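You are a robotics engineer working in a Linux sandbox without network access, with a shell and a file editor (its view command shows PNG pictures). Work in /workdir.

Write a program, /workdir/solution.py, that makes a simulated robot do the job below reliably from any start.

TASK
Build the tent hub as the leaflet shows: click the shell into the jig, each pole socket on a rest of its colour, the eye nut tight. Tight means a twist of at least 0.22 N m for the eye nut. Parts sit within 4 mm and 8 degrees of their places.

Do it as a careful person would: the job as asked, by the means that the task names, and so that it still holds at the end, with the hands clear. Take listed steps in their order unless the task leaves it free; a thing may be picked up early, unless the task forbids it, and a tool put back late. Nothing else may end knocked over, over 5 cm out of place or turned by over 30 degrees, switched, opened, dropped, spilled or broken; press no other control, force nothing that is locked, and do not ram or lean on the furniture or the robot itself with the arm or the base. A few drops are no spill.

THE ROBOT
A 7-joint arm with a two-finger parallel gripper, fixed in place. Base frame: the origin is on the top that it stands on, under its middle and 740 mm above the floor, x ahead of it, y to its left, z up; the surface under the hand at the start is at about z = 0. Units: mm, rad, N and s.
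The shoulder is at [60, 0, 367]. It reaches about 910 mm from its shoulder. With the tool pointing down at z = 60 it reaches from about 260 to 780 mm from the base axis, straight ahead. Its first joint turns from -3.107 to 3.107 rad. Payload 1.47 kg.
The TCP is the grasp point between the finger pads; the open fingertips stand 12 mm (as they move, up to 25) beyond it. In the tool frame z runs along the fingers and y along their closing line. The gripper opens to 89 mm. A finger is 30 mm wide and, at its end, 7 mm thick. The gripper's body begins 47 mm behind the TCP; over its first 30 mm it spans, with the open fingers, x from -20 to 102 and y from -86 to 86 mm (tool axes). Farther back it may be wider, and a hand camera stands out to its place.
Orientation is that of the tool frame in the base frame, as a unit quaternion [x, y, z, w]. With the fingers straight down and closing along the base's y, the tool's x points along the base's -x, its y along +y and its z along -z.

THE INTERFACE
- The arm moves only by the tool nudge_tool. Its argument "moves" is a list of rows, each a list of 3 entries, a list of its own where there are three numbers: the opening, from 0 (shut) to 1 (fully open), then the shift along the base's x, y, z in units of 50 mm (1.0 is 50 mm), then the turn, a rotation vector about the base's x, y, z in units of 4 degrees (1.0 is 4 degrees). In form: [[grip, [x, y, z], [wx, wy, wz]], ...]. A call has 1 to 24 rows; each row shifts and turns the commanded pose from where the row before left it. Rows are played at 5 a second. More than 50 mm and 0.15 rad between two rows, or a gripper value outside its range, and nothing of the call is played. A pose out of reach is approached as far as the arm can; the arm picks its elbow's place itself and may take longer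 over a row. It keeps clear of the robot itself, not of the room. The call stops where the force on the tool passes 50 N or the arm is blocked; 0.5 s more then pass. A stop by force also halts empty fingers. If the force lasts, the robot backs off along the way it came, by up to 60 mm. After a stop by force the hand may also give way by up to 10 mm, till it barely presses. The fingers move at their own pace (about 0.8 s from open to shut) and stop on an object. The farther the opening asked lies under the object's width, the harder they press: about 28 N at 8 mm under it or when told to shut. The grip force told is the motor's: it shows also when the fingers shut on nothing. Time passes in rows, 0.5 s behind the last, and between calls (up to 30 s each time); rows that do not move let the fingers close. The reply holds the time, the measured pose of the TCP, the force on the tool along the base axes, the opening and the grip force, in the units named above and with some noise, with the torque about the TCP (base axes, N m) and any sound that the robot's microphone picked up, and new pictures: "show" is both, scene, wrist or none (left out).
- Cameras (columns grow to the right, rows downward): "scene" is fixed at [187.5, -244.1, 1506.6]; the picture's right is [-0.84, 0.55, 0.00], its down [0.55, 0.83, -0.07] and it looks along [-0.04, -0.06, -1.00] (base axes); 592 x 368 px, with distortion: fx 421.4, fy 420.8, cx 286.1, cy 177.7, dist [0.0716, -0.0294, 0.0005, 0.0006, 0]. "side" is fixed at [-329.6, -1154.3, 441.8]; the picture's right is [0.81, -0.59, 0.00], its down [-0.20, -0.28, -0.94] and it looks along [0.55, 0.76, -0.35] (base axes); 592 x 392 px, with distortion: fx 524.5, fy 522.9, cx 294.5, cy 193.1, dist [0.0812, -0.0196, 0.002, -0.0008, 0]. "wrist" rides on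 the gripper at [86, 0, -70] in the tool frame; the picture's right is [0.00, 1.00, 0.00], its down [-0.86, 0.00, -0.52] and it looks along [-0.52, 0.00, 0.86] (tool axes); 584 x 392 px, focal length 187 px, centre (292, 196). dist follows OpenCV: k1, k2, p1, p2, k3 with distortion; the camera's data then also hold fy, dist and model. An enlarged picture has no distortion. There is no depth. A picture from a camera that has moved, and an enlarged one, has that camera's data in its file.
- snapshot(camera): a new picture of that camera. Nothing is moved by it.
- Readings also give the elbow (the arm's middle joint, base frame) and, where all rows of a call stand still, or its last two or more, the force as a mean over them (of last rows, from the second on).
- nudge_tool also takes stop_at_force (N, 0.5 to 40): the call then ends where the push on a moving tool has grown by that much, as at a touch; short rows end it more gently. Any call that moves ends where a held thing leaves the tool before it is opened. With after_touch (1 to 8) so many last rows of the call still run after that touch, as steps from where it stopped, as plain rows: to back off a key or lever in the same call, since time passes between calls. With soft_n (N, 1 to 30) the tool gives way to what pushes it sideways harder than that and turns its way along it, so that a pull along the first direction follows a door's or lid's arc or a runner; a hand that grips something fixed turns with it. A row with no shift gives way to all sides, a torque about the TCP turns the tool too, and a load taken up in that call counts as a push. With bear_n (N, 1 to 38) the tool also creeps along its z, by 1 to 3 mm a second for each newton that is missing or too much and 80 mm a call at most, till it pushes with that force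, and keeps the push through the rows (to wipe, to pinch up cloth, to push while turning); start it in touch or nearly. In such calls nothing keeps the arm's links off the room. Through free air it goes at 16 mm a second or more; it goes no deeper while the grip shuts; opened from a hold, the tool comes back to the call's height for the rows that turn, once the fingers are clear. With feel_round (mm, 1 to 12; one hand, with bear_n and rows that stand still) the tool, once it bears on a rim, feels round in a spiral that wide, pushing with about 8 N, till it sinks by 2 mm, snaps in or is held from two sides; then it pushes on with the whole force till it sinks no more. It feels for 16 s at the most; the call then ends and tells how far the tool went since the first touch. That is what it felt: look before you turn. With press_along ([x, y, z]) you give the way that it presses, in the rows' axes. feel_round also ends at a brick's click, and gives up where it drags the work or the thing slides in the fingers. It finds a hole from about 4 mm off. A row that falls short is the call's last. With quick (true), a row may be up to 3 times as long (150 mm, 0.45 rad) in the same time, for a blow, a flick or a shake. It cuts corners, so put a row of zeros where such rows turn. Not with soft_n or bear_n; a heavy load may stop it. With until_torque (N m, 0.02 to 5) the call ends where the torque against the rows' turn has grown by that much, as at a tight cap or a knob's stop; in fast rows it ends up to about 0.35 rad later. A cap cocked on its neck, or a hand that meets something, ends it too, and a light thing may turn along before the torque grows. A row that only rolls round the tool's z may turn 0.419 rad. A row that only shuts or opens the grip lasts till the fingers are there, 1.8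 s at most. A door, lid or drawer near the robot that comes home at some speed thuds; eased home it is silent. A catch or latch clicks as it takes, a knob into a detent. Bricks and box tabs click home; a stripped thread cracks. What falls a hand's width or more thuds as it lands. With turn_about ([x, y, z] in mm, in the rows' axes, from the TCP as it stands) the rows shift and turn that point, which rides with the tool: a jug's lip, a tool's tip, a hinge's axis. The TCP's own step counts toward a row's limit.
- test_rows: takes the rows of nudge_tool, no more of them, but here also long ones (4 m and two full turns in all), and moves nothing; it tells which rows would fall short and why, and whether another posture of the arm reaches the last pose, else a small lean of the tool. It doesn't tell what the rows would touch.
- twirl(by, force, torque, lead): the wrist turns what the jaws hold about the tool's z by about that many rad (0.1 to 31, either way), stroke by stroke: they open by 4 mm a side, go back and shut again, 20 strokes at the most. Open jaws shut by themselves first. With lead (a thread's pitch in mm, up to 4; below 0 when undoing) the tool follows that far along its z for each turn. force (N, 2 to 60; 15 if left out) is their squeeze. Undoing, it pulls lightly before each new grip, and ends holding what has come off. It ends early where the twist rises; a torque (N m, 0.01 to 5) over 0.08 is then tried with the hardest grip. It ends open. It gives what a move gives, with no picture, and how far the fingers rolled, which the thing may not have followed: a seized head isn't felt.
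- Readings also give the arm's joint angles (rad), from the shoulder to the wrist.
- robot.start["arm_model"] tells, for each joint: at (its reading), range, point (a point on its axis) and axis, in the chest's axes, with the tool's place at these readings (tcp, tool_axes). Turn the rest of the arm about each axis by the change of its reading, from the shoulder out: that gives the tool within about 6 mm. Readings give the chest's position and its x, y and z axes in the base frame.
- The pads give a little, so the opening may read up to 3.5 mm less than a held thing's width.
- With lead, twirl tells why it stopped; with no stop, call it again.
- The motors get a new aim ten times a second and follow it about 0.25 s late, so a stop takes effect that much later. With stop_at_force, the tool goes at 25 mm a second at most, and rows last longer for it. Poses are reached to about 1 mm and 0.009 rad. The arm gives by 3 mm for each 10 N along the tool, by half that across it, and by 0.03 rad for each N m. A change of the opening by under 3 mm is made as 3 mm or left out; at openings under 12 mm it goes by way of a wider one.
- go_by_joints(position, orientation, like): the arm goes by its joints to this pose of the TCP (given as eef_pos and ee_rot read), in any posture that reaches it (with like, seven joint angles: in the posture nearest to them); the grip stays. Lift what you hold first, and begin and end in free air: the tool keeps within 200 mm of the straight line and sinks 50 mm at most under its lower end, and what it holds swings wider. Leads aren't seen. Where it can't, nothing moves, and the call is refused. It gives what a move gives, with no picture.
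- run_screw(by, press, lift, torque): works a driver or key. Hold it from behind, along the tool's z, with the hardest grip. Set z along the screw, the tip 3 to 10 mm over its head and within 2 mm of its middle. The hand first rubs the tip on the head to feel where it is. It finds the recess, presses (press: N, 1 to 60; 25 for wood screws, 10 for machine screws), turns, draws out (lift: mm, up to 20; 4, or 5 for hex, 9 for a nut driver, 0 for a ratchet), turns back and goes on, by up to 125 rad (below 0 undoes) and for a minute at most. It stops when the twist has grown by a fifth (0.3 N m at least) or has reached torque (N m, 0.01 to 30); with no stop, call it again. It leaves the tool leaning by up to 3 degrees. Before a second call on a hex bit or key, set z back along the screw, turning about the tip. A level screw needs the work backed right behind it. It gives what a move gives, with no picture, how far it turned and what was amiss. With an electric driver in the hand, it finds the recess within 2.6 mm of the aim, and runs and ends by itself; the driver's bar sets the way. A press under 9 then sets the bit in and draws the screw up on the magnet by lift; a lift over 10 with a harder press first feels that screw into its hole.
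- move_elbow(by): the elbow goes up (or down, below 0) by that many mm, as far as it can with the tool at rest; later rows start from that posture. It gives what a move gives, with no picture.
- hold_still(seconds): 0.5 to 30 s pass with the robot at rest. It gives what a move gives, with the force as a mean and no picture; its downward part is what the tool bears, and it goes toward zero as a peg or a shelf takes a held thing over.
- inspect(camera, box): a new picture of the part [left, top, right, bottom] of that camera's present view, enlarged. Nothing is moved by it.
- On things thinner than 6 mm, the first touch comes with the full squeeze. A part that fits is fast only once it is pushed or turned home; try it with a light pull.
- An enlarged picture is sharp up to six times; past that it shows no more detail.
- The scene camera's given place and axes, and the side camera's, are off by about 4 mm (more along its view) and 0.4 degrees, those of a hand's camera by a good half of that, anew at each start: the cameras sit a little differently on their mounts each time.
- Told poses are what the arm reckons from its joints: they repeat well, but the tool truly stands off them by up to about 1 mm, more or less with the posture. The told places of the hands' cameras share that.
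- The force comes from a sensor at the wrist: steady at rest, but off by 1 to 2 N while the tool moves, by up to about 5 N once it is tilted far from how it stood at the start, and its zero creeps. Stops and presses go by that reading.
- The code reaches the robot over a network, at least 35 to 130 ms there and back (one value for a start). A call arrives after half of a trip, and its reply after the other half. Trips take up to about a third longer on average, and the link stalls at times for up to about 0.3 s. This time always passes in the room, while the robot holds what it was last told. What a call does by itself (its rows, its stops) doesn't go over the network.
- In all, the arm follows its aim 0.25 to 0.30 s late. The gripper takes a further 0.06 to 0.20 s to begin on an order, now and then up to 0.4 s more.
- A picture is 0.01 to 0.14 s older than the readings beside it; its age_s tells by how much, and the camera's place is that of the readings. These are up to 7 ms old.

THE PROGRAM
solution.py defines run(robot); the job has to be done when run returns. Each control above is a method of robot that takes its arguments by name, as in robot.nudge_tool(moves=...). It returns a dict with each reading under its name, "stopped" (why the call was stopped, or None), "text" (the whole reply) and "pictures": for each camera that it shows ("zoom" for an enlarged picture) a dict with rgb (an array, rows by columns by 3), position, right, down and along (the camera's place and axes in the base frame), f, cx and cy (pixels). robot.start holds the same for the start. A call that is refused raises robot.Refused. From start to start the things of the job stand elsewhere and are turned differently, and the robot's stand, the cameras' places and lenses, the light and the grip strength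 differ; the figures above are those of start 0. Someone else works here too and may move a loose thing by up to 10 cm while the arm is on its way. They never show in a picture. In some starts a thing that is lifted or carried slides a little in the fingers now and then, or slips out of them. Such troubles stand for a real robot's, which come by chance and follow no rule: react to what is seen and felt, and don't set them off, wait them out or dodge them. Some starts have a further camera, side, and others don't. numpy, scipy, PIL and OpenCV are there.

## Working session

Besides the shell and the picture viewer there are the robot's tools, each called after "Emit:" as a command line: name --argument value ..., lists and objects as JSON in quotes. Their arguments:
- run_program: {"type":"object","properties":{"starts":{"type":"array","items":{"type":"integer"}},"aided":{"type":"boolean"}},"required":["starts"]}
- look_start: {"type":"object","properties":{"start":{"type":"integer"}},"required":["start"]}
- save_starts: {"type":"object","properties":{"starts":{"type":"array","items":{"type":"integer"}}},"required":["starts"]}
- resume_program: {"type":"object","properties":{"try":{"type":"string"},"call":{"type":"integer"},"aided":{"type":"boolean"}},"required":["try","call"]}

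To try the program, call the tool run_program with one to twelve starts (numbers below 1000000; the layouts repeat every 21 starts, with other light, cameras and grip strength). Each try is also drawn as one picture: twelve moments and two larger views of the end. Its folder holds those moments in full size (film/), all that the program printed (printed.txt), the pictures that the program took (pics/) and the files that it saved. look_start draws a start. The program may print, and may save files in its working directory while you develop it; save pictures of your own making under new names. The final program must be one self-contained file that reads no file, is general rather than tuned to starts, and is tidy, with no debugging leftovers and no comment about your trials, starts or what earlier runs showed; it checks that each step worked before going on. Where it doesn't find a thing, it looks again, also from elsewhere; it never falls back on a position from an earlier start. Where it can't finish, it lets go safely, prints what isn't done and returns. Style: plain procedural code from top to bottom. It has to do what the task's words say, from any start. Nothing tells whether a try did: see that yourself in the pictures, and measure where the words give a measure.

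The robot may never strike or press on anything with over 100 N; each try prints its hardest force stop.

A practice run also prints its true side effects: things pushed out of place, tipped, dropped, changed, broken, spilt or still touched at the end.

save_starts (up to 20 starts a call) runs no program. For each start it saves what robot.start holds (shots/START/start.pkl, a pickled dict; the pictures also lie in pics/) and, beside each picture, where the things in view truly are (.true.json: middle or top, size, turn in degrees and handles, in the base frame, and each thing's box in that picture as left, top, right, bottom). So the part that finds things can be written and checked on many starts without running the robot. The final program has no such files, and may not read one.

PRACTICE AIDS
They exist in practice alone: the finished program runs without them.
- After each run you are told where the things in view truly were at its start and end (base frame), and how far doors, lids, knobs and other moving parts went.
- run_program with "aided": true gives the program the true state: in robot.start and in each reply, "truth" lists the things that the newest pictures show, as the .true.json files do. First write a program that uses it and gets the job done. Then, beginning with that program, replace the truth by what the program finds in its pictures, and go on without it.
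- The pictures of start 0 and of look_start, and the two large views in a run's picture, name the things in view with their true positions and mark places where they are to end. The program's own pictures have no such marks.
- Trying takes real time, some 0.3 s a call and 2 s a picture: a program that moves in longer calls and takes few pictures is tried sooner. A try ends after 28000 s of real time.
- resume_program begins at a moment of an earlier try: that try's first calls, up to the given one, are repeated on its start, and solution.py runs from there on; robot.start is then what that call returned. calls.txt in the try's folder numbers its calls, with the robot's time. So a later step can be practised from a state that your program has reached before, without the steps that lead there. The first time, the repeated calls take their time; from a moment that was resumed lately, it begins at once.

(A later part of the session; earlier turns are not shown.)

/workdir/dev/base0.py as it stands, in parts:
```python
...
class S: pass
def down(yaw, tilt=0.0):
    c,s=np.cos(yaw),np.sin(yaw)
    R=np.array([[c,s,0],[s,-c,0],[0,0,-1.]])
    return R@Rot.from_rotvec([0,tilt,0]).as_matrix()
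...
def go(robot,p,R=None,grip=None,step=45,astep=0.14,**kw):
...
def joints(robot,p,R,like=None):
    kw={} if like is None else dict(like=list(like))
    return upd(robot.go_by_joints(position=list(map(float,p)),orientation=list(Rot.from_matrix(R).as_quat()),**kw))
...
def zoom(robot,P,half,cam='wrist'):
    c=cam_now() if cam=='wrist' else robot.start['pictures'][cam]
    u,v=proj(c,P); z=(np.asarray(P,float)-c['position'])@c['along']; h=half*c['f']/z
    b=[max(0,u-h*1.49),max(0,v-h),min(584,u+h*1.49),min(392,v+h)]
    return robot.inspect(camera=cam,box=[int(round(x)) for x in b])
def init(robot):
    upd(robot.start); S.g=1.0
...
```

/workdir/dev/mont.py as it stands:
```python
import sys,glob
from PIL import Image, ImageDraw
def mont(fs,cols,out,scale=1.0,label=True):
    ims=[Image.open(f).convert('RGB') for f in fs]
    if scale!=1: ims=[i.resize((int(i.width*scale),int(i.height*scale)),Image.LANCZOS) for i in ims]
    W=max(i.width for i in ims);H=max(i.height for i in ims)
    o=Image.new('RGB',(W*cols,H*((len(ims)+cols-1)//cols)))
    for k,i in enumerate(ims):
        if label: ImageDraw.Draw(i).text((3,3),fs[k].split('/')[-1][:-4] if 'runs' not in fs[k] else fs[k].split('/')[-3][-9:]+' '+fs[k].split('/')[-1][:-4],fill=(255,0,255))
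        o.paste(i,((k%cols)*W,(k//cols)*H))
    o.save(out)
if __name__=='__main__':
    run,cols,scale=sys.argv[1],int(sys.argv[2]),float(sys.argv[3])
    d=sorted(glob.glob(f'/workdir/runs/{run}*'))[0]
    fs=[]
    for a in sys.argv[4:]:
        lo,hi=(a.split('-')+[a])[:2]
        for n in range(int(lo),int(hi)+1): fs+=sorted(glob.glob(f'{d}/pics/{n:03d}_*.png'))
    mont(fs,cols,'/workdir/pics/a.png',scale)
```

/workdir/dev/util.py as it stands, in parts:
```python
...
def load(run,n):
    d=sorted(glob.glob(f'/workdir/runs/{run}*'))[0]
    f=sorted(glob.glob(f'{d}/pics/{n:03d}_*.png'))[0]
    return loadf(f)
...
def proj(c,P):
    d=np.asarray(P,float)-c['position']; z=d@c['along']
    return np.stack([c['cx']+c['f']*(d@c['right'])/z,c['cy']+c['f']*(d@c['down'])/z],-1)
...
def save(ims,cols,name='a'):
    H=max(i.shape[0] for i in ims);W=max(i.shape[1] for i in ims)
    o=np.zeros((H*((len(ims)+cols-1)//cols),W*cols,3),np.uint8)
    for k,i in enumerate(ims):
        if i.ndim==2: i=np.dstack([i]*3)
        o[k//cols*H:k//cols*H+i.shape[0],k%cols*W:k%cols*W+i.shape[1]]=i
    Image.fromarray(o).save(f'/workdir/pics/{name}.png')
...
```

View /workdir/pics/a.png

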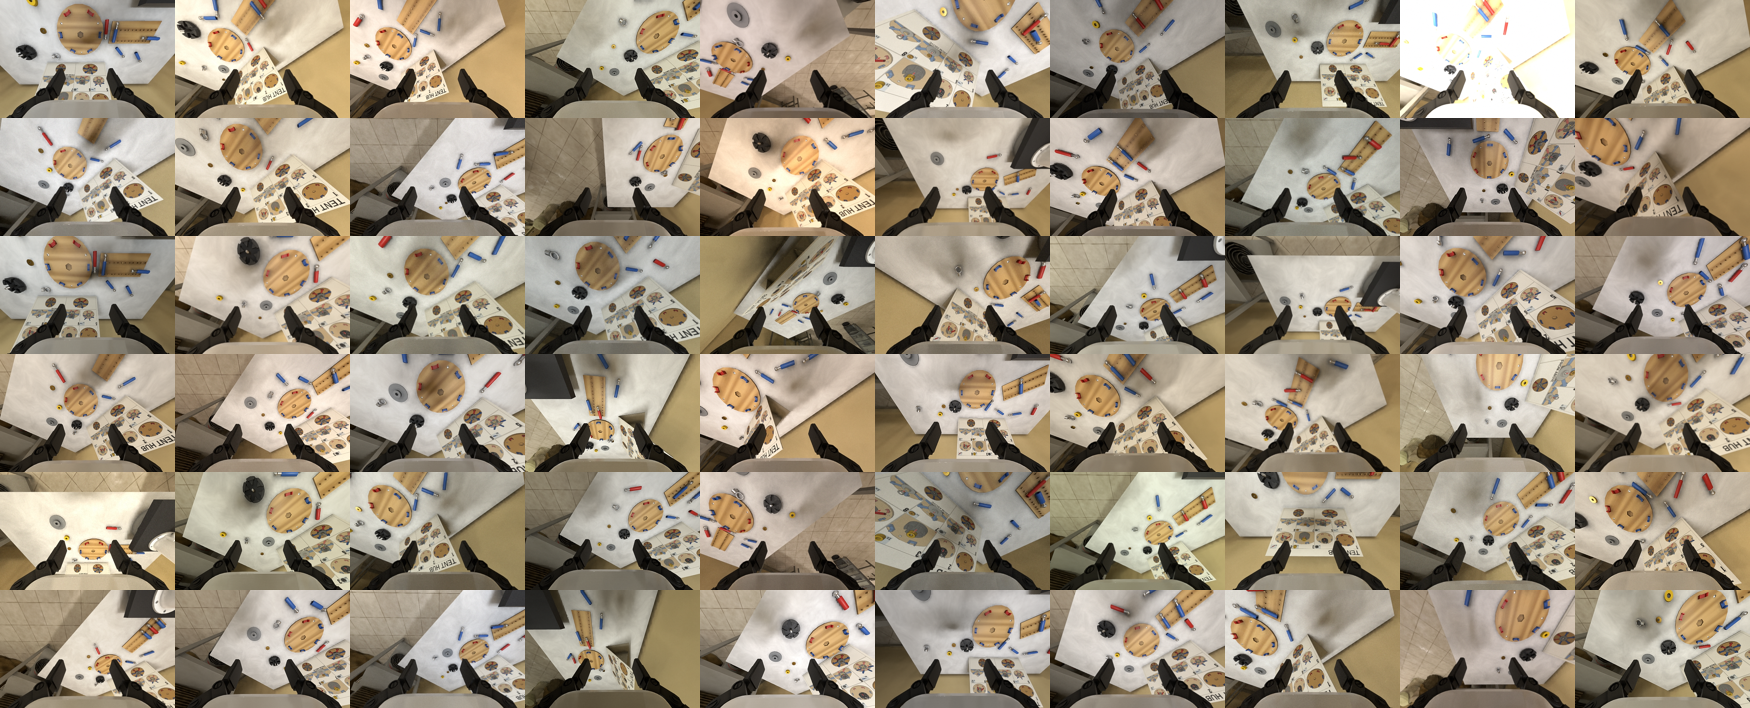

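```bash
cd /workdir
cat > dev/p1_geom.py <<'E'
import cv2
import numpy as np
from scipy.spatial import ConvexHull
from scipy.spatial.transform import Rotation

X, Y, Z = np.eye(3)
DEG = np.pi / 180


# ---------------------------------------------------------------- poses (4 x 4, mm)

def frame(place=(0, 0, 0), turn=(0, 0, 0)):
    pose = np.eye(4)
    pose[:3, :3] = Rotation.from_rotvec(turn).as_matrix()
    pose[:3, 3] = place
    return pose


def inv(pose):
    return np.linalg.inv(pose)


def put(pose, points):
    return np.asarray(points, float) @ pose[:3, :3].T + pose[:3, 3]


def unit(v):
    return v / (np.linalg.norm(v, axis=-1, keepdims=True) + 1e-12)


def moved(pose, shift=(0, 0, 0), turn=(0, 0, 0)):
    """The pose shifted, and turned about its own origin, along the base axes."""
    result = frame(pose[:3, 3] + shift, turn)
    result[:3, :3] = result[:3, :3] @ pose[:3, :3]
    return result


def gap(start, end):
    """The shift and the rotation vector from one pose to another."""
    return end[:3, 3] - start[:3, 3], Rotation.from_matrix(end[:3, :3] @ start[:3, :3].T).as_rotvec()


def heading(v):
    return np.arctan2(v[1], v[0])


def around(angle):
    angle = np.asarray(angle, float)
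    return np.stack([np.cos(angle), np.sin(angle), 0 * angle], -1)


# ---------------------------------------------------------------- shapes: lists of convex solids

def solid(points, **curves):
    hull = ConvexHull(points)
    return dict(faces=np.unique(hull.equations.round(5), axis=0), corners=hull.points[hull.vertices], **curves)


def block(points):
    hull = ConvexHull(points)
    lines = [hull.points[np.intersect1d(hull.simplices[i], hull.simplices[j])]
             for i, others in enumerate(hull.neighbors) for j in others
             if i < j and hull.equations[i, :3] @ hull.equations[j, :3] < 0.9]
    return solid(points, lines=lines)


def box(xs, ys, zs, pose=np.eye(4)):
    return block(put(pose, [(x, y, z) for x in xs for y in ys for z in zs]))


def prism(half, zs, angle):
    """An upright prism, mirrored about its x axis and turned by the angle."""
    return block(put(frame(turn=angle * Z), [(x, s * y, z) for x, y in half for s in (-1, 1) for z in zs]))


def tube(radius, low, high, hole=0):
    rim = radius * around(np.arange(24) * 15 * DEG)
    rims = [(r, z) for r in (radius, hole) if r for z in (low, high)]
    return solid(np.vstack([rim + low * Z, rim + high * Z]), rims=rims, side=(radius, low, high))


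def ball(radius, z):
    points = [np.cos(a) * around(b) + np.sin(a) * Z for a in np.arange(-75, 76, 30) * DEG for b in np.arange(8) * 45 * DEG]
    return solid(radius * np.array(points) + z * Z, ball=(radius, z))


def hoop(radius, wire, z):
    rim = (radius + wire) * around(np.arange(12) * 30 * DEG)[:, [0, 2, 1]] + z * Z
    return solid(np.vstack([rim - wire * Y, rim + wire * Y]), hoop=(radius, wire, z))


def depth(shape, points):
    """How far the points lie outside the shape (below 0: inside)."""
    return np.min([(points @ s['faces'][:, :3].T + s['faces'][:, 3]).max(-1) for s in shape], axis=0)


def hidden(shape, points, eye):
    """Which points the shape hides from the eye."""
    result = np.zeros(len(points), bool)
    for s in shape:
        if 'hoop' in s:
            continue
        near = points @ s['faces'][:, :3].T + s['faces'][:, 3] + 0.15
        rate = (eye - points) @ s['faces'][:, :3].T + 1e-9
        cross = -near / rate
        result |= np.where(rate < 0, cross, 0).max(1).clip(0) < np.where(rate > 0, cross, 1).min(1).clip(None, 1)
    return result


def outline(shape, eye, step):
    """Points and directions along the edges and contours that the eye sees, in the shape's axes."""
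    points, ways = [], []

    def line(a, b):
        count = int(np.linalg.norm(b - a) / step)
        points.append(a + np.outer((np.arange(count) + 0.5) / max(count, 1), b - a))
        ways.append(np.tile(unit(b - a), (count, 1)))

    def circle(radius, u, v):
        angles = np.linspace(0, 2 * np.pi, max(8, int(2 * np.pi * radius / step)), endpoint=False)[:, None]
        return radius * (np.cos(angles) * u + np.sin(angles) * v), np.cos(angles) * v - np.sin(angles) * u

    for s in shape:
        for a, b in s.get('lines', []):
            line(a, b)
        for radius, z in s.get('rims', []):
            rim, way = circle(radius, X, Y)
            points.append(rim + z * Z)
            ways.append(way)
        if 'side' in s and np.hypot(*eye[:2]) > 1.5 * s['side'][0]:
            radius, low, high = s['side']
            for sign in (-1, 1):
                foot = radius * around(heading(eye) + sign * np.arccos(radius / np.hypot(*eye[:2])))
                line(foot + low * Z, foot + high * Z)
        if 'ball' in s:
            radius, z = s['ball']
            sight = unit(eye - z * Z)
            u = unit(np.cross(sight, Z))
            rim, way = circle(radius, u, np.cross(sight, u))
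            points.append(rim + z * Z)
            ways.append(way)
        if 'hoop' in s:
            radius, wire, z = s['hoop']
            rim, way = circle(radius, X, Z)
            for sign in (-1, 1):
                points.append(rim + z * Z + sign * wire * unit(np.cross(way, eye - rim - z * Z)))
                ways.append(way)
    points, ways = np.vstack(points), np.vstack(ways)
    seen = ~hidden(shape, points, eye)
    return points[seen], ways[seen]
E
cat > dev/meas.py <<'E'
import sys; sys.path.insert(0,'/workdir/dev')
from util import load,loadf,save
exec(open('/workdir/dev/p1_geom.py').read())
from scipy.optimize import minimize
def mkview(c):
    T=np.eye(4); T[:3,:3]=Rotation.from_matrix(np.array([c['right'],c['down'],c['along']]).T).as_matrix(); T[:3,3]=c['position']
    img=cv2.GaussianBlur(np.sqrt(c['rgb'].astype(np.float32)/255),(0,0),0.8)
    return dict(img=img,pose=T,f=c['f'],c=np.array([c['cx'],c['cy']])-0.5,rgb=c['rgb'])
def project(v,P):
    q=put(inv(v['pose']),P); return v['c']+v['f']*q[...,:2]/q[...,2:]
def match(v,P,T,reach):
    uv=project(v,P); t=unit(project(v,P+T)-uv); n=t[:,::-1]*[1,-1]
    s=np.arange(-reach-2,reach+3)
    prof=0
    for a in (-2,0,2):
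        g=(uv[:,None]+s[None,:,None]*n[:,None]+a*t[:,None]).astype(np.float32)
        prof=prof+cv2.remap(v['img'],g[...,0],g[...,1],cv2.INTER_LINEAR,borderMode=cv2.BORDER_REPLICATE)/3
    g=np.linalg.norm(prof[:,2:]-prof[:,:-2],axis=-1)
    mid=g[:,1:-1]; pk=(mid>=g[:,2:])&(mid>=g[:,:-2])
    sc=pk*mid/(mid+0.05)*np.exp(-(s[2:-2]/reach)**2)
    i=sc.argmax(1); r=np.arange(len(P))
    a,b,c=g[r,i],g[r,i+1],g[r,i+2]
    off=s[2:-2][i]+np.clip(0.5*(a-c)/(a-2*b+c-1e-9),-.5,.5)
    h,w=v['img'].shape[:2]
    ok=(uv[:,0]>3)&(uv[:,0]<w-4)&(uv[:,1]>3)&(uv[:,1]<h-4)&(sc[r,i]>0)
    return uv,n,off,ok*b/(b+0.05)
def draw(v,shape,pose,step=1.0,gamma=0.7):
    P,T=outline(shape,put(inv(pose),v['pose'][:3,3]),step); uv=project(v,put(pose,P))
    im=(255*(v['rgb']/255.)**gamma).astype(np.uint8)
    for u in uv.round().astype(int):
        if 0<=u[0]<im.shape[1] and 0<=u[1]<im.shape[0]: im[u[1],u[0]]=(0,255,0)
    return im
def dimfit(views,build,dims,pose,free,reaches=(10,6,4,3,2,2),step=1.5,perview=None,mount=False):
    """Gauss-Newton over dims, pose dofs (free), per-view camera shifts or a shared mount error."""
    from scipy.spatial import cKDTree
    keys=list(dims); fix=np.eye(4); told=[v['pose'].copy() for v in views]
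    for reach in reaches:
        rows=[];rhs=[];W=[]
        shape=build(**dims); pert=[build(**{**dims,k:dims[k]+0.05}) for k in keys]
        for iv,v in enumerate(views):
            eye=put(inv(pose),v['pose'][:3,3]); P0,T0=outline(shape,eye,step); P=put(pose,P0); T=T0@pose[:3,:3].T
            uv,n,off,w=match(v,P,T,reach)
            J=[]
            for sh in pert:
                Q0,U0=outline(sh,eye,step); d,i=cKDTree(np.hstack([Q0,np.abs(U0)*3])).query(np.hstack([P0,np.abs(T0)*3]))
                dd=Q0[i]-P0; dd-=T0*(dd*T0).sum(1,keepdims=True); dd[np.linalg.norm(dd,axis=1)>0.15]=0
                J.append(((project(v,put(pose,P0+dd))-uv)*n).sum(1)/0.05)
            for k in free:
                e=np.zeros(6);e[k]=1e-3
                J.append(((project(v,put(moved(pose,e[:3],e[3:]/50),P0))-uv)*n).sum(1)/1e-3)
            for k in range(6):
                e=np.zeros(6);e[k]=1e-3
                J.append(mount*((project({**v,'pose':v['pose']@frame(e[:3],e[3:]/300)},P)-uv)*n).sum(1)/1e-3)
            for jv in range(len(views)):
                for k in range(3):
                    e=np.zeros(3);e[k]=1e-3
                    J.append(((project({**v,'pose':v['pose']@frame(e)},P)-uv)*n).sum(1)/1e-3 if perview and jv==iv and jv in perview and k<2 else 0*off)
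            rows.append(np.array(J).T);rhs.append(off);W.append(w)
        A=np.vstack(rows);b=np.concatenate(rhs);w0=np.concatenate(W);x=np.zeros(A.shape[1])
        for it in range(8):
            w=w0/(1+((b-A@x)/max(0.6,reach/5))**2)
            x=np.linalg.solve(A.T@(A*w[:,None])+0.5*np.eye(len(x)),A.T@(w*b))
        for k,d in zip(keys,x): dims[k]+=d
        x=x[len(keys):]; e=np.zeros(6); e[list(free)]=x[:len(free)]; pose=moved(pose,e[:3],e[3:]/50); x=x[len(free):]
        m=frame(x[:3],x[3:6]/300); fix=fix@m
        for iv,v in enumerate(views): v['pose']=v['pose']@m@frame(x[6+3*iv:9+3*iv])
    print({k:round(float(v),2) for k,v in dims.items()},'pose',pose[:3,3].round(2),np.degrees(Rotation.from_matrix(pose[:3,:3]).as_rotvec()).round(2),'med',np.median(np.abs(b[w0>0.3])).round(2))
    if mount: print('mount',fix[:3,3].round(2),np.degrees(Rotation.from_matrix(fix[:3,:3]).as_rotvec()).round(3))
    return dims,pose,fix
E
cat > /tmp/t.py <<'E'
exec(open('/workdir/dev/meas.py').read())
def jig(r0,r1,w,wi,zf,zt,zc,wc,hexr,R,H):
    sh=[tube(R,0,H)]
    for k in range(6):
        T=frame(turn=k*60*DEG*Z)
        sh.append(box((r0,r1),(-w,w),(H,zf),T))
        for s in (-1,1):
            sh.append(block(put(T,[(x,s*y,z) for x in (r0,r1) for y,z in [(w,zf),(wi,zf),(wi,zc),(wc,zt),(w,zt)]])))
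    hx=hexr/np.cos(30*DEG)*around((np.arange(7)*60+30)*DEG)+H*Z
    sh[0]['lines']=[hx[i:i+2] for i in range(6)]
    return sh
views=[mkview(load('003',n)) for n in (6,8,11,13,16,18)]
dims=dict(r0=98,r1=108,w=16,wi=10,zf=18,zt=32,zc=27,wc=13,hexr=15.2,R=119.5,H=12)
pose=frame([235,-350,0],30*DEG*Z)
_,pose,fix=dimfit(views,lambda:jig(**dims),{},pose,(0,1,5),mount=True,reaches=(12,8,6))
H=12
d2={k:v for k,v in dims.items() if k!='H'}
d2,pose,f2=dimfit(views,lambda **d:jig(H=12,**d),d2,pose,(0,1,5),mount=True,reaches=(5,4,3,3,2,2,2))
sh=jig(H=12,**d2)
save([cv2.resize(draw(v,sh,pose),None,fx=1.5,fy=1.5) for v in views[:4]],2)
np.save('/tmp/fix0.npy',fix@f2)
E
python3 /tmp/t.py
```

```text
{} pose [ 238.6  -351.08    0.  ] [ 0.    0.   29.96] med 1.51
mount [ 1.32 -1.01  1.15] [-0.349  0.338  0.158]
{'r0': 96.63, 'r1': 108.24, 'w': 15.07, 'wi': 9.91, 'zf': 16.39, 'zt': 28.8, 'zc': 25.17, 'wc': 15.04, 'hexr': 15.19, 'R': 121.03} pose [ 238.96 -351.02    0.  ] [ 0.    0.   30.55] med 0.34
mount [ 0.99  1.37 -0.84] [ 0.231 -0.044 -0.357]
```

View /workdir/pics/a.png

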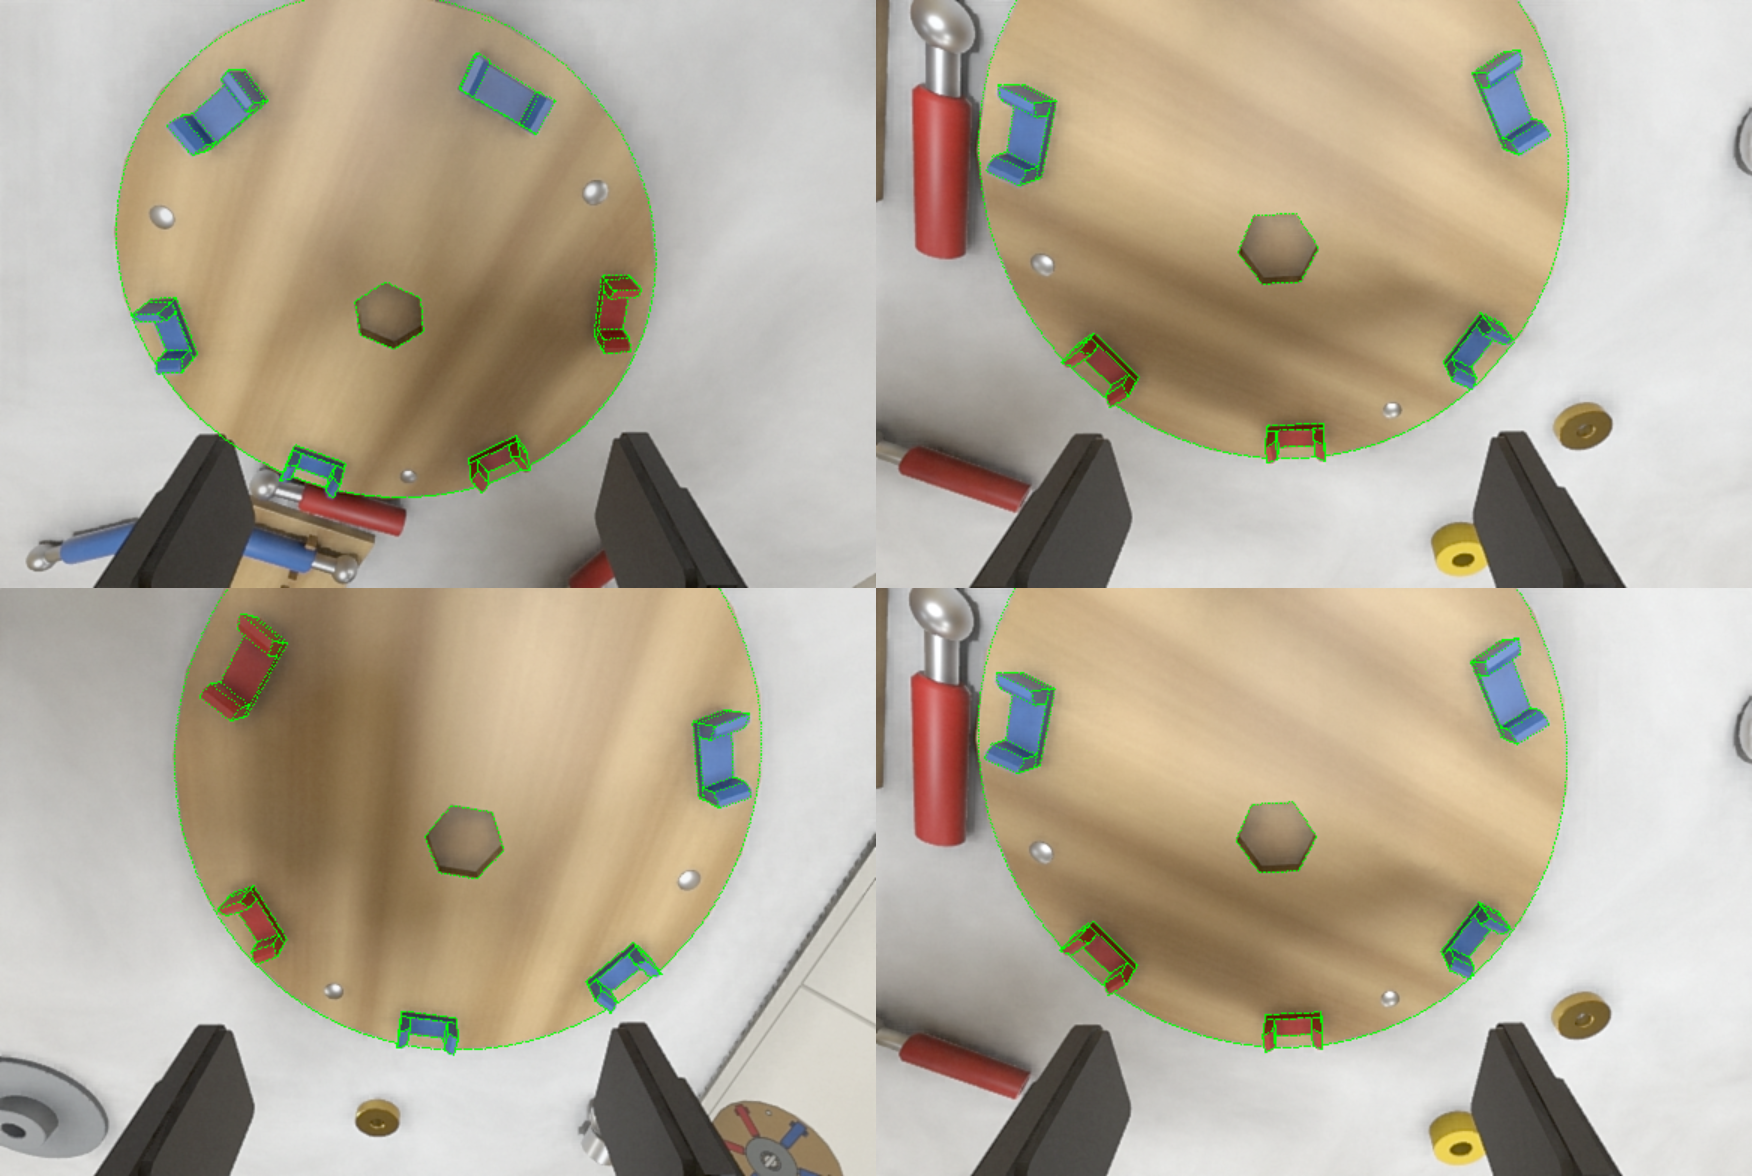

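```bash
cd /workdir; cat > dev/e3.py <<'E'
def touch(robot,x,y,z0,z1,tag,R=None):
    go(robot,[x,y,z0],R); 
    r=go(robot,[x,y,z1],R,step=1.0,stop_at_force=3); p=S.p.copy(); f=r['contact_force']
    h=robot.hold_still(seconds=0.5)
    print(tag,'touch',p,f,'rest',h['eef_pos'],h['contact_force'],'w',S.r['gripper_width'])
    go(robot,[x,y,z0],R)
def look(robot,P,dist,yaw,lean,half):
    # camera axis leans by `lean` from straight down towards -tool x
    R=down(yaw,np.radians(31.15-lean)); al=R@np.array([-.517,0,.856])
    p=np.array(P)-dist*al-R@np.array([86,0,-70.])
    go(robot,p,R); r=zoom(robot,P,half); print('look',np.round(S.p),np.round(S.R.T@(r['pictures']['zoom']['position']-S.p),1))
def run(robot):
    init(robot)
    joints(robot,[230,-380,220],down(-1.1),like=[-1.1,0,0,2,0,1,0])
    R=down(-1.5)
    go(robot,[90,-400,100],R)
    for g in (1,.8,.6,.45,.3,.15,0):
        go(robot,[60,-400,45],R,grip=g); go(robot,[60,-400,45],R)
        touch(robot,60,-400,{1:22,.8:26}.get(g,33),10,'table g=%g'%g,R)
    go(robot,[60,-400,80],R); go(robot,[200,-400,80],R)
    touch(robot,200,-400,47,28,'jig',R)
    go(robot,[200,-400,150],R,grip=1)
    C=[239,-351,12]
    for d,yaw,lean in [(400,-1.1,0),(300,-2.4,25),(300,0.2,25),(200,-1.1,-10),(200,-1.1,45)]: look(robot,C,d,yaw,lean,135)
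    for yaw,lean in [(-1.57,45),(-0.3,45),(-1.57,0)]: look(robot,[239,-453,20],170,yaw,lean,30)
    look(robot,C,170,-1.1,20,30)
    go(robot,[200,-500,160],down(-1.3))
    for P,h in [([105,-546,9],28),([221,-549,4],28),([-9,-582,9],58),([28,-227,9],58)]:
        for yaw,lean in [(-1.5,0),(-0.6,35),(-2.6,35)]:
            if P[0]==28: yaw=-1.6+(yaw+1.5)*.5; lean=25
            look(robot,P,190,yaw,lean,h)
    go(robot,[200,-450,160],down(-1.3))
    for yaw,lean in [(-1.1,-10),(-1.1,-35),(-2.2,0),(-.4,-10)]: look(robot,[342,-694,25],200,yaw,lean,58)
    for yaw,lean in [(-1.1,-10),(-1.4,-35),(-2.2,10),(-2.6,30)]: look(robot,[375,-520,10],180,yaw,lean,32)
    go(robot,[300,-300,250],down(-0.8))
    look(robot,[500,-396,133],420,-.5,-35,260); look(robot,[500,-396,133],420,-1.0,-25,260)
    go(robot,[300,-100,250],down(-0.3))
    for yaw,lean in [(-.3,25),(.5,35),(-1.,35)]: look(robot,[235,-65,9],270,yaw,lean,130)
    look(robot,[235,-130,9],200,-.3,35,60)
    look(robot,[120,0,90],330,-.4,45,170); look(robot,[120,0,90],330,.4,45,170)
E
cat dev/base0.py dev/e3.py > solution.py
```

```text
(no output)
```

Emit:
run_program --starts '[0]'

```text
start 0: the program ran to its end; ended at 167 s after 129 calls; force stops 0; side effects: none; picture: runs/007_start0/film.png
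truly, at the start (base frame, mm): buffer ring middle [105.0, -546.0, 9.0], turned 166.0 degrees; blue pole socket middle [350.0, -100.0, 9.0], turned -135.0 degrees; blue pole socket middle [231.0, -165.0, 17.0], turned 0.0 degrees; blue pole socket middle [386.0, 33.0, 9.0], turned -139.0 degrees; blue pole socket middle [259.0, 32.0, 17.0], turned 87.0 degrees; red pole socket middle [28.0, -227.0, 9.0], turned -94.0 degrees; red pole socket middle [221.0, -213.0, 9.0], turned -176.0 degrees; hub cover middle [-9.0, -582.0, 9.0], turned 92.0 degrees; thick washer middle [221.0, -549.0, 4.0], turned 94.0 degrees; hub shell middle [342.0, -694.0, 33.0], turned 28.0 degrees; eye nut middle [375.0, -520.0, 9.0], turned 168.0 degrees; leaflet middle [522.0, -396.0, 133.0], turned -90.0 degrees; socket rest middle [235.0, -65.0, 9.0], turned -90.0 degrees
truly, at the end (base frame, mm): buffer ring middle [105.0, -546.0, 9.0], turned 166.0 degrees; blue pole socket middle [350.0, -100.0, 9.0], turned -135.0 degrees; blue pole socket middle [231.0, -165.0, 17.0], turned 0.0 degrees; blue pole socket middle [386.0, 33.0, 9.0], turned -139.0 degrees; blue pole socket middle [259.0, 32.0, 17.0], turned 87.0 degrees; red pole socket middle [28.0, -227.0, 9.0], turned -94.0 degrees; red pole socket middle [221.0, -213.0, 9.0], turned -176.0 degrees; hub cover middle [-9.0, -582.0, 9.0], turned 92.0 degrees; thick washer middle [221.0, -549.0, 4.0], turned 94.0 degrees; hub shell middle [342.0, -694.0, 33.0], turned 28.0 degrees; eye nut middle [375.0, -520.0, 9.0], turned 168.0 degrees; socket rest middle [235.0, -65.0, 9.0], turned -90.0 degrees
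.1, -0.2, 0.2] rest [60.1, -399.6, 25.2] [0.1, -0.4, 0.0] w 27.0
STOP stopped in row 10: the force on the tool changed by as much as was asked; the commanded pose now lies on the row's line, as far along as the tool got
table g=0.15 touch [  60.6 -400.2   25.2] [0.0, -0.2, 1.0] rest [60.6, -400.4, 25.2] [0.3, -0.2, 0.6] w 12.9
STOP stopped in row 11: the force on the tool changed by as much as was asked; the commanded pose now lies on the row's line, as far along as the tool got
table g=0 touch [  60.2 -400.1   24.4] [0.1, -0.3, 0.5] rest [60.2, -400.1, 24.5] [-0.2, -0.6, 0.6] w 0.0
STOP stopped in row 13: the force on the tool changed by as much as was asked; the commanded pose now lies on the row's line, as far along as the tool got
jig touch [ 200.3 -400.    36.4] [-0.3, -0.1, 0.3] rest [200.4, -400.2, 36.4] [-0.2, -0.1, 0.3] w 0.0
look [ 222. -317.  308.] [ 86.    0.5 -70.2]
look [ 204. -384.  205.] [ 86.2   0.4 -70. ]
look [ 287. -340.  206.] [ 84.9  -0.1 -70. ]
look [ 214. -303.   99.] [ 85.5   0.8 -70.1]
look [ 257. -387.  106.] [ 85.9   0.7 -70.1]
look [ 240. -474.   93.] [ 86.2   0.9 -70.2]
look [ 259. -458.   93.] [ 85.4   0.4 -69.6]
look [ 239. -416.   86.] [ 86.    0.3 -69.7]
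look [ 233. -340.   86.] [ 85.6   0.7 -69.9]
look [ 103. -510.   94.] [ 85.8   1.2 -69.7]
look [ 120. -556.  101.] [ 85.3   0.5 -69.9]
look [  90. -556.  101.] [ 86.7  -0.  -70.1]
look [ 218. -512.   89.] [ 85.6   1.  -69.8]
look [ 234. -560.   96.] [ 85.9  -0.5 -69.4]
look [ 207. -557.   96.] [ 86.3   0.1 -70.1]
look [ -12. -546.   95.] [ 85.8   1.  -70.1]
look [   8. -593.  100.] [ 85.2   0.6 -69.9]
look [ -26. -591.  101.] [ 86.8   0.  -70. ]
look [  28. -229.  102.] [ 86.    0.8 -69.9]
look [  29. -230.  102.] [ 85.8   0.8 -70. ]
look [  27. -228.  102.] [ 86.5   0.3 -69.9]
look [ 317. -646.  112.] [ 85.4   0.2 -70.4]
look [ 303. -618.   82.] [ 85.2   0.6 -70.4]
look [ 345. -649.  108.] [ 85.9   0.8 -69.7]
look [ 292. -673.  113.] [ 84.9   0.5 -70.3]
look [ 353. -476.   77.] [ 85.1   0.9 -70.2]
look [ 362. -447.   50.] [ 85.2   0.9 -69.9]
look [ 388. -501.   93.] [ 86.    0.3 -69.8]
look [ 389. -500.   91.] [ 86.2   0.4 -69.9]
look [ 314. -294.  370.] [ 84.7   0.8 -70.8]
look [ 410. -256.  403.] [ 85.1   0.8 -70.3]
look [270. -76. 175.] [ 85.    0.6 -70.1]
look [292. -34. 166.] [ 84.8  -0.1 -69.9]
look [ 269. -120.  167.] [ 85.3   0.6 -70. ]
look [ 258. -137.  109.] [ 85.    0.7 -69.7]
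look [242. -52. 276.] [ 85.3   0.6 -69.9]
look [242.  52. 276.] [ 85.3   0.2 -69.7]
```

```bash
cd /workdir; grep -v look runs/005*/printed.txt | cut -c1-250; python3 dev/mont.py 005 8 0.38 1-300
```

```text
grep: runs/005*/printed.txt: No such file or directory
Traceback (most recent call last):
  File "/workdir/dev/mont.py", line 14, in <module>
    d=sorted(glob.glob(f'/workdir/runs/{run}*'))[0]
      ~~~~~~~~~~~~~~~~~~~~~~~~~~~~~~~~~~~~~~~~~~^^^
IndexError: list index out of range
```

View /workdir/pics/a.png

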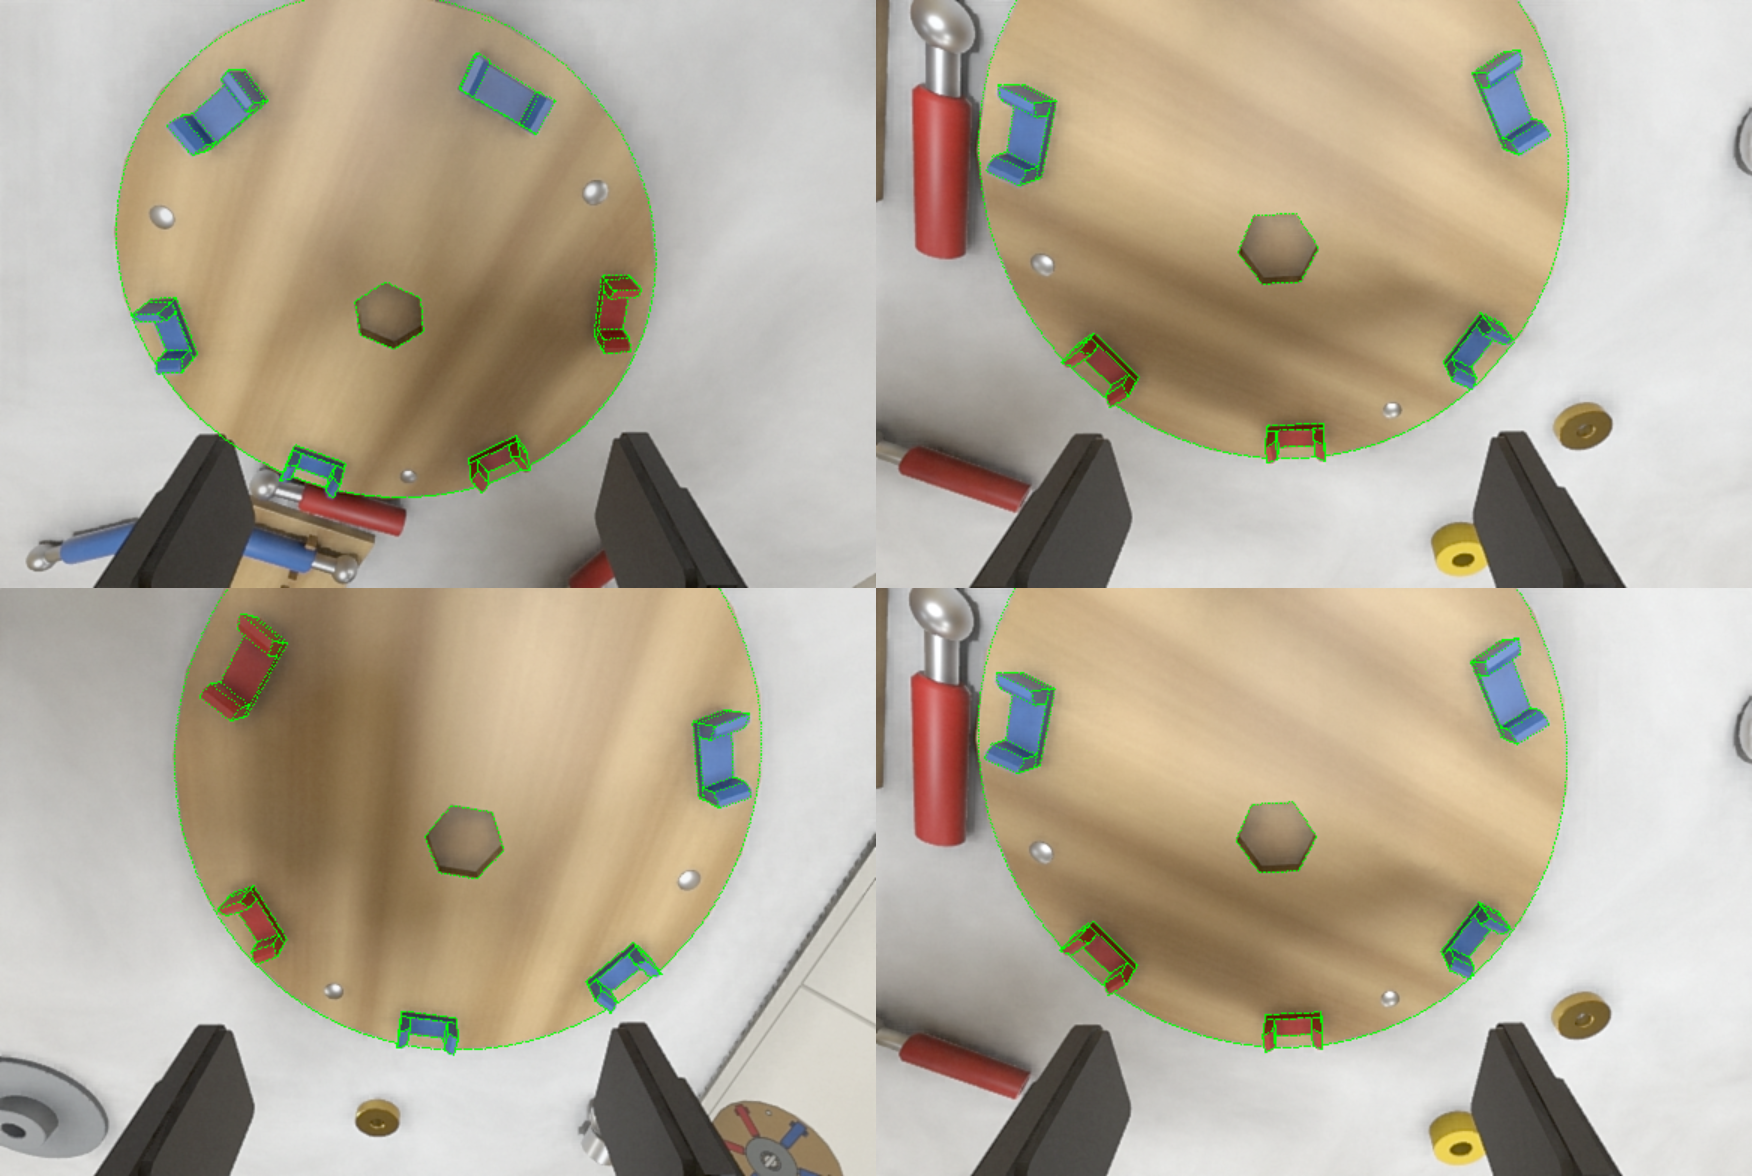

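```bash
cd /workdir; grep touch runs/007*/printed.txt | cut -c1-250; python3 dev/mont.py 007 8 0.38 1-300
```

```text
table g=1 touch [  59.4 -399.8   12.4] [0.2, 0.2, 0.4] rest [59.4, -399.8, 12.4] [0.1, -0.1, 0.6] w 88.9
table g=0.8 touch [  60.1 -400.8   18.7] [0.2, -0.5, 0.9] rest [60.1, -400.8, 18.7] [0.4, -0.5, 1.0] w 70.7
table g=0.6 touch [  59.3 -400.1   22.6] [-0.1, 0.0, 0.7] rest [59.4, -400.0, 22.6] [-0.3, 0.2, 0.4] w 52.8
table g=0.45 touch [  59.9 -400.4   24.2] [0.0, 0.2, 0.2] rest [59.9, -400.4, 24.2] [0.1, -0.2, -0.1] w 39.9
table g=0.3 touch [  60.1 -399.7   25.2] [-0.1, -0.2, 0.2] rest [60.1, -399.6, 25.2] [0.1, -0.4, 0.0] w 27.0
table g=0.15 touch [  60.6 -400.2   25.2] [0.0, -0.2, 1.0] rest [60.6, -400.4, 25.2] [0.3, -0.2, 0.6] w 12.9
table g=0 touch [  60.2 -400.1   24.4] [0.1, -0.3, 0.5] rest [60.2, -400.1, 24.5] [-0.2, -0.6, 0.6] w 0.0
jig touch [ 200.3 -400.    36.4] [-0.3, -0.1, 0.3] rest [200.4, -400.2, 36.4] [-0.2, -0.1, 0.3] w 0.0
```

View /workdir/pics/a.png

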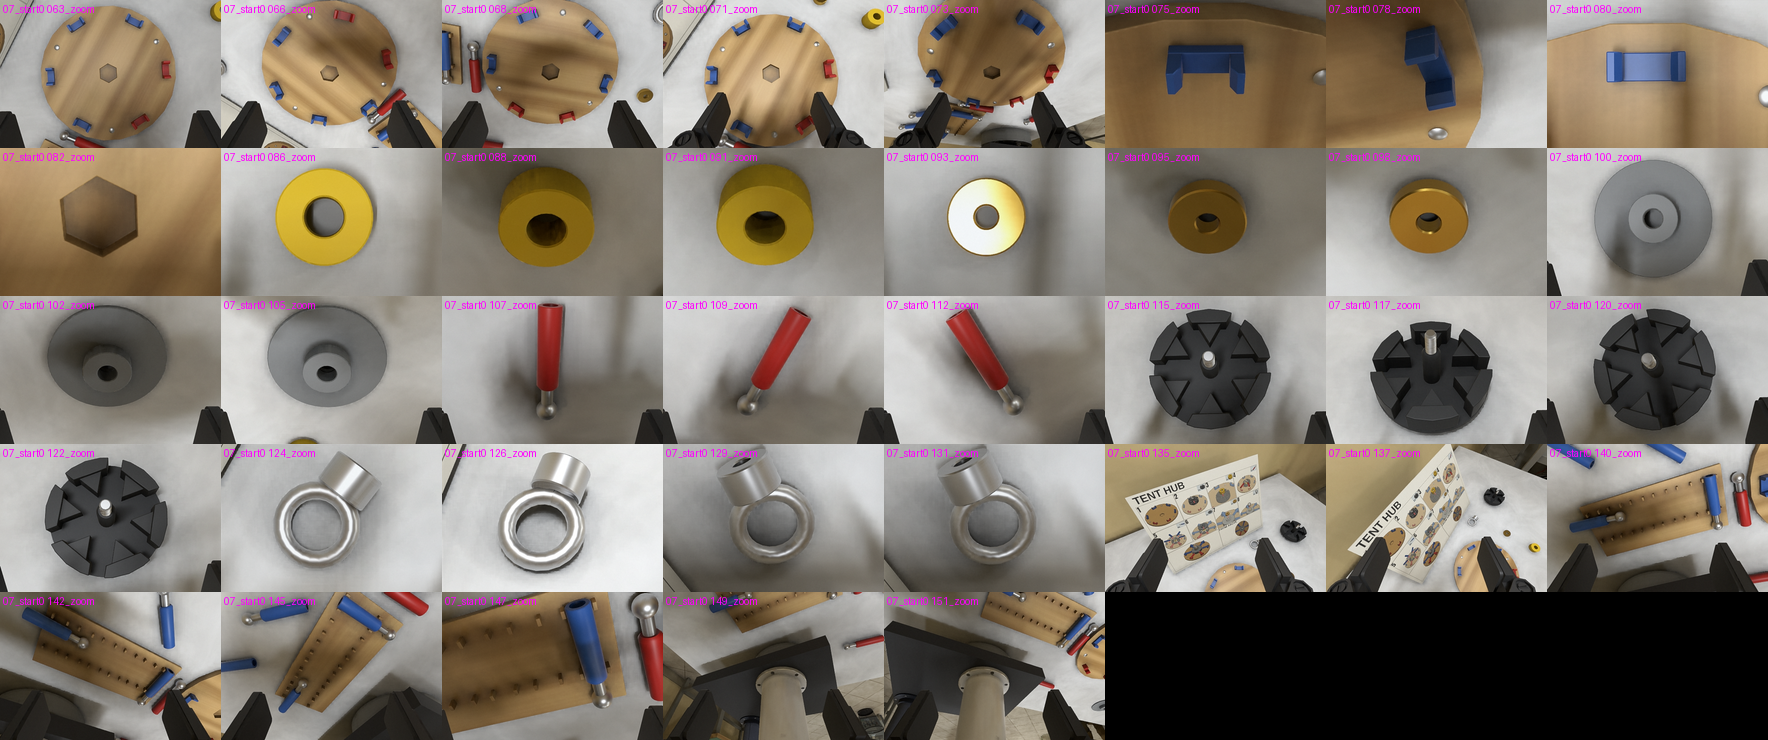

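```bash
cd /workdir; grep STOP runs/007*/printed.txt | grep -v "as was asked"| cut -c1-250; cat > /tmp/t.py <<'E'
exec(open('/workdir/dev/meas.py').read())
def jig(r0,r1,w,wi,zf,zt,zc,wc,hexr,R,H=12):
    rim=R*around(np.arange(25)*15*DEG+15*DEG*0)
    sh=[tube(R,0,H)]; sh[0]['rims']=[]; del sh[0]['side']
    for k in range(6):
        T=frame(turn=k*60*DEG*Z)
        sh.append(box((r0,r1),(-w,w),(H,zf),T))
        for s in (-1,1):
            sh.append(block(put(T,[(x,s*y,z) for x in (r0,r1) for y,z in [(w,zf),(wi,zf),(wi,zc),(wc,zt),(w,zt)]])))
    hx=hexr/np.cos(30*DEG)*around((np.arange(7)*60+30)*DEG)+H*Z
    sh[0]['lines']=[hx[i:i+2] for i in range(6)]+[rim[i:i+2]+H*Z for i in range(24)]
    return sh
views=[mkview(load('003',n)) for n in (6,8,11,16,18)]+[mkview(load('007',n)) for n in (63,66,68,71,73,75,78,80,82)]
dims={'r0': 96.5, 'r1': 108, 'w': 15, 'wi': 9.7, 'zf': 16.39, 'zt': 28.8, 'zc': 25, 'wc': 12.5, 'hexr': 15.19, 'R': 121.0}
pose=frame([239,-351,0],30.5*DEG*Z); f0=np.load('/tmp/fix0.npy')
for v in views: v['pose']=v['pose']@f0
dims,pose,f2=dimfit(views,jig,dims,pose,(0,1,5),mount=True,reaches=(6,4,3,3,2,2,2))
fix=f0@f2; np.save('/tmp/fix1.npy',fix); print(fix[:3,3],np.degrees(Rotation.from_matrix(fix[:3,:3]).as_rotvec()))
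for v in views: dimfit([v],lambda:jig(**dims),{},pose,(0,1),reaches=(3,2))
sh=jig(**dims)
save([draw(v,sh,pose) for v in views[8:]],3)
E
python3 /tmp/t.py
```

```text
{'r0': 98.26, 'r1': 110.17, 'w': 15.4, 'wi': 10.08, 'zf': 16.12, 'zt': 28.28, 'zc': 23.93, 'wc': 12.41, 'hexr': 15.51, 'R': 123.82} pose [ 239.31 -350.71    0.  ] [ 0.    0.   30.16] med 0.39
mount [ 0.9  -0.21 -3.48] [-0.127 -0.268  0.311]
[ 3.1810673   0.1451296  -3.19121089] [-0.24603563  0.02584602  0.11189381]
{} pose [ 239.45 -350.38    0.  ] [ 0.    0.   30.16] med 0.32
{} pose [ 239.18 -350.87    0.  ] [ 0.    0.   30.16] med 0.28
{} pose [ 239.32 -350.5     0.  ] [ 0.    0.   30.16] med 0.29
{} pose [ 239.14 -350.77    0.  ] [ 0.    0.   30.16] med 0.31
{} pose [ 239.29 -351.08    0.  ] [ 0.    0.   30.16] med 0.36
{} pose [ 239.4  -350.79    0.  ] [ 0.    0.   30.16] med 0.34
{} pose [ 239.43 -350.52    0.  ] [ 0.    0.   30.16] med 0.38
{} pose [ 239.4  -350.74    0.  ] [ 0.    0.   30.16] med 0.3
{} pose [ 239.14 -350.65    0.  ] [ 0.    0.   30.16] med 0.26
{} pose [ 239.29 -350.91    0.  ] [ 0.    0.   30.16] med 0.42
{} pose [ 239.41 -350.82    0.  ] [ 0.    0.   30.16] med 0.62
{} pose [ 239.35 -350.68    0.  ] [ 0.    0.   30.16] med 0.41
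{} pose [ 239.4  -350.63    0.  ] [ 0.    0.   30.16] med 0.79
{} pose [ 239.56 -351.23    0.  ] [ 0.    0.   30.16] med 0.2
```

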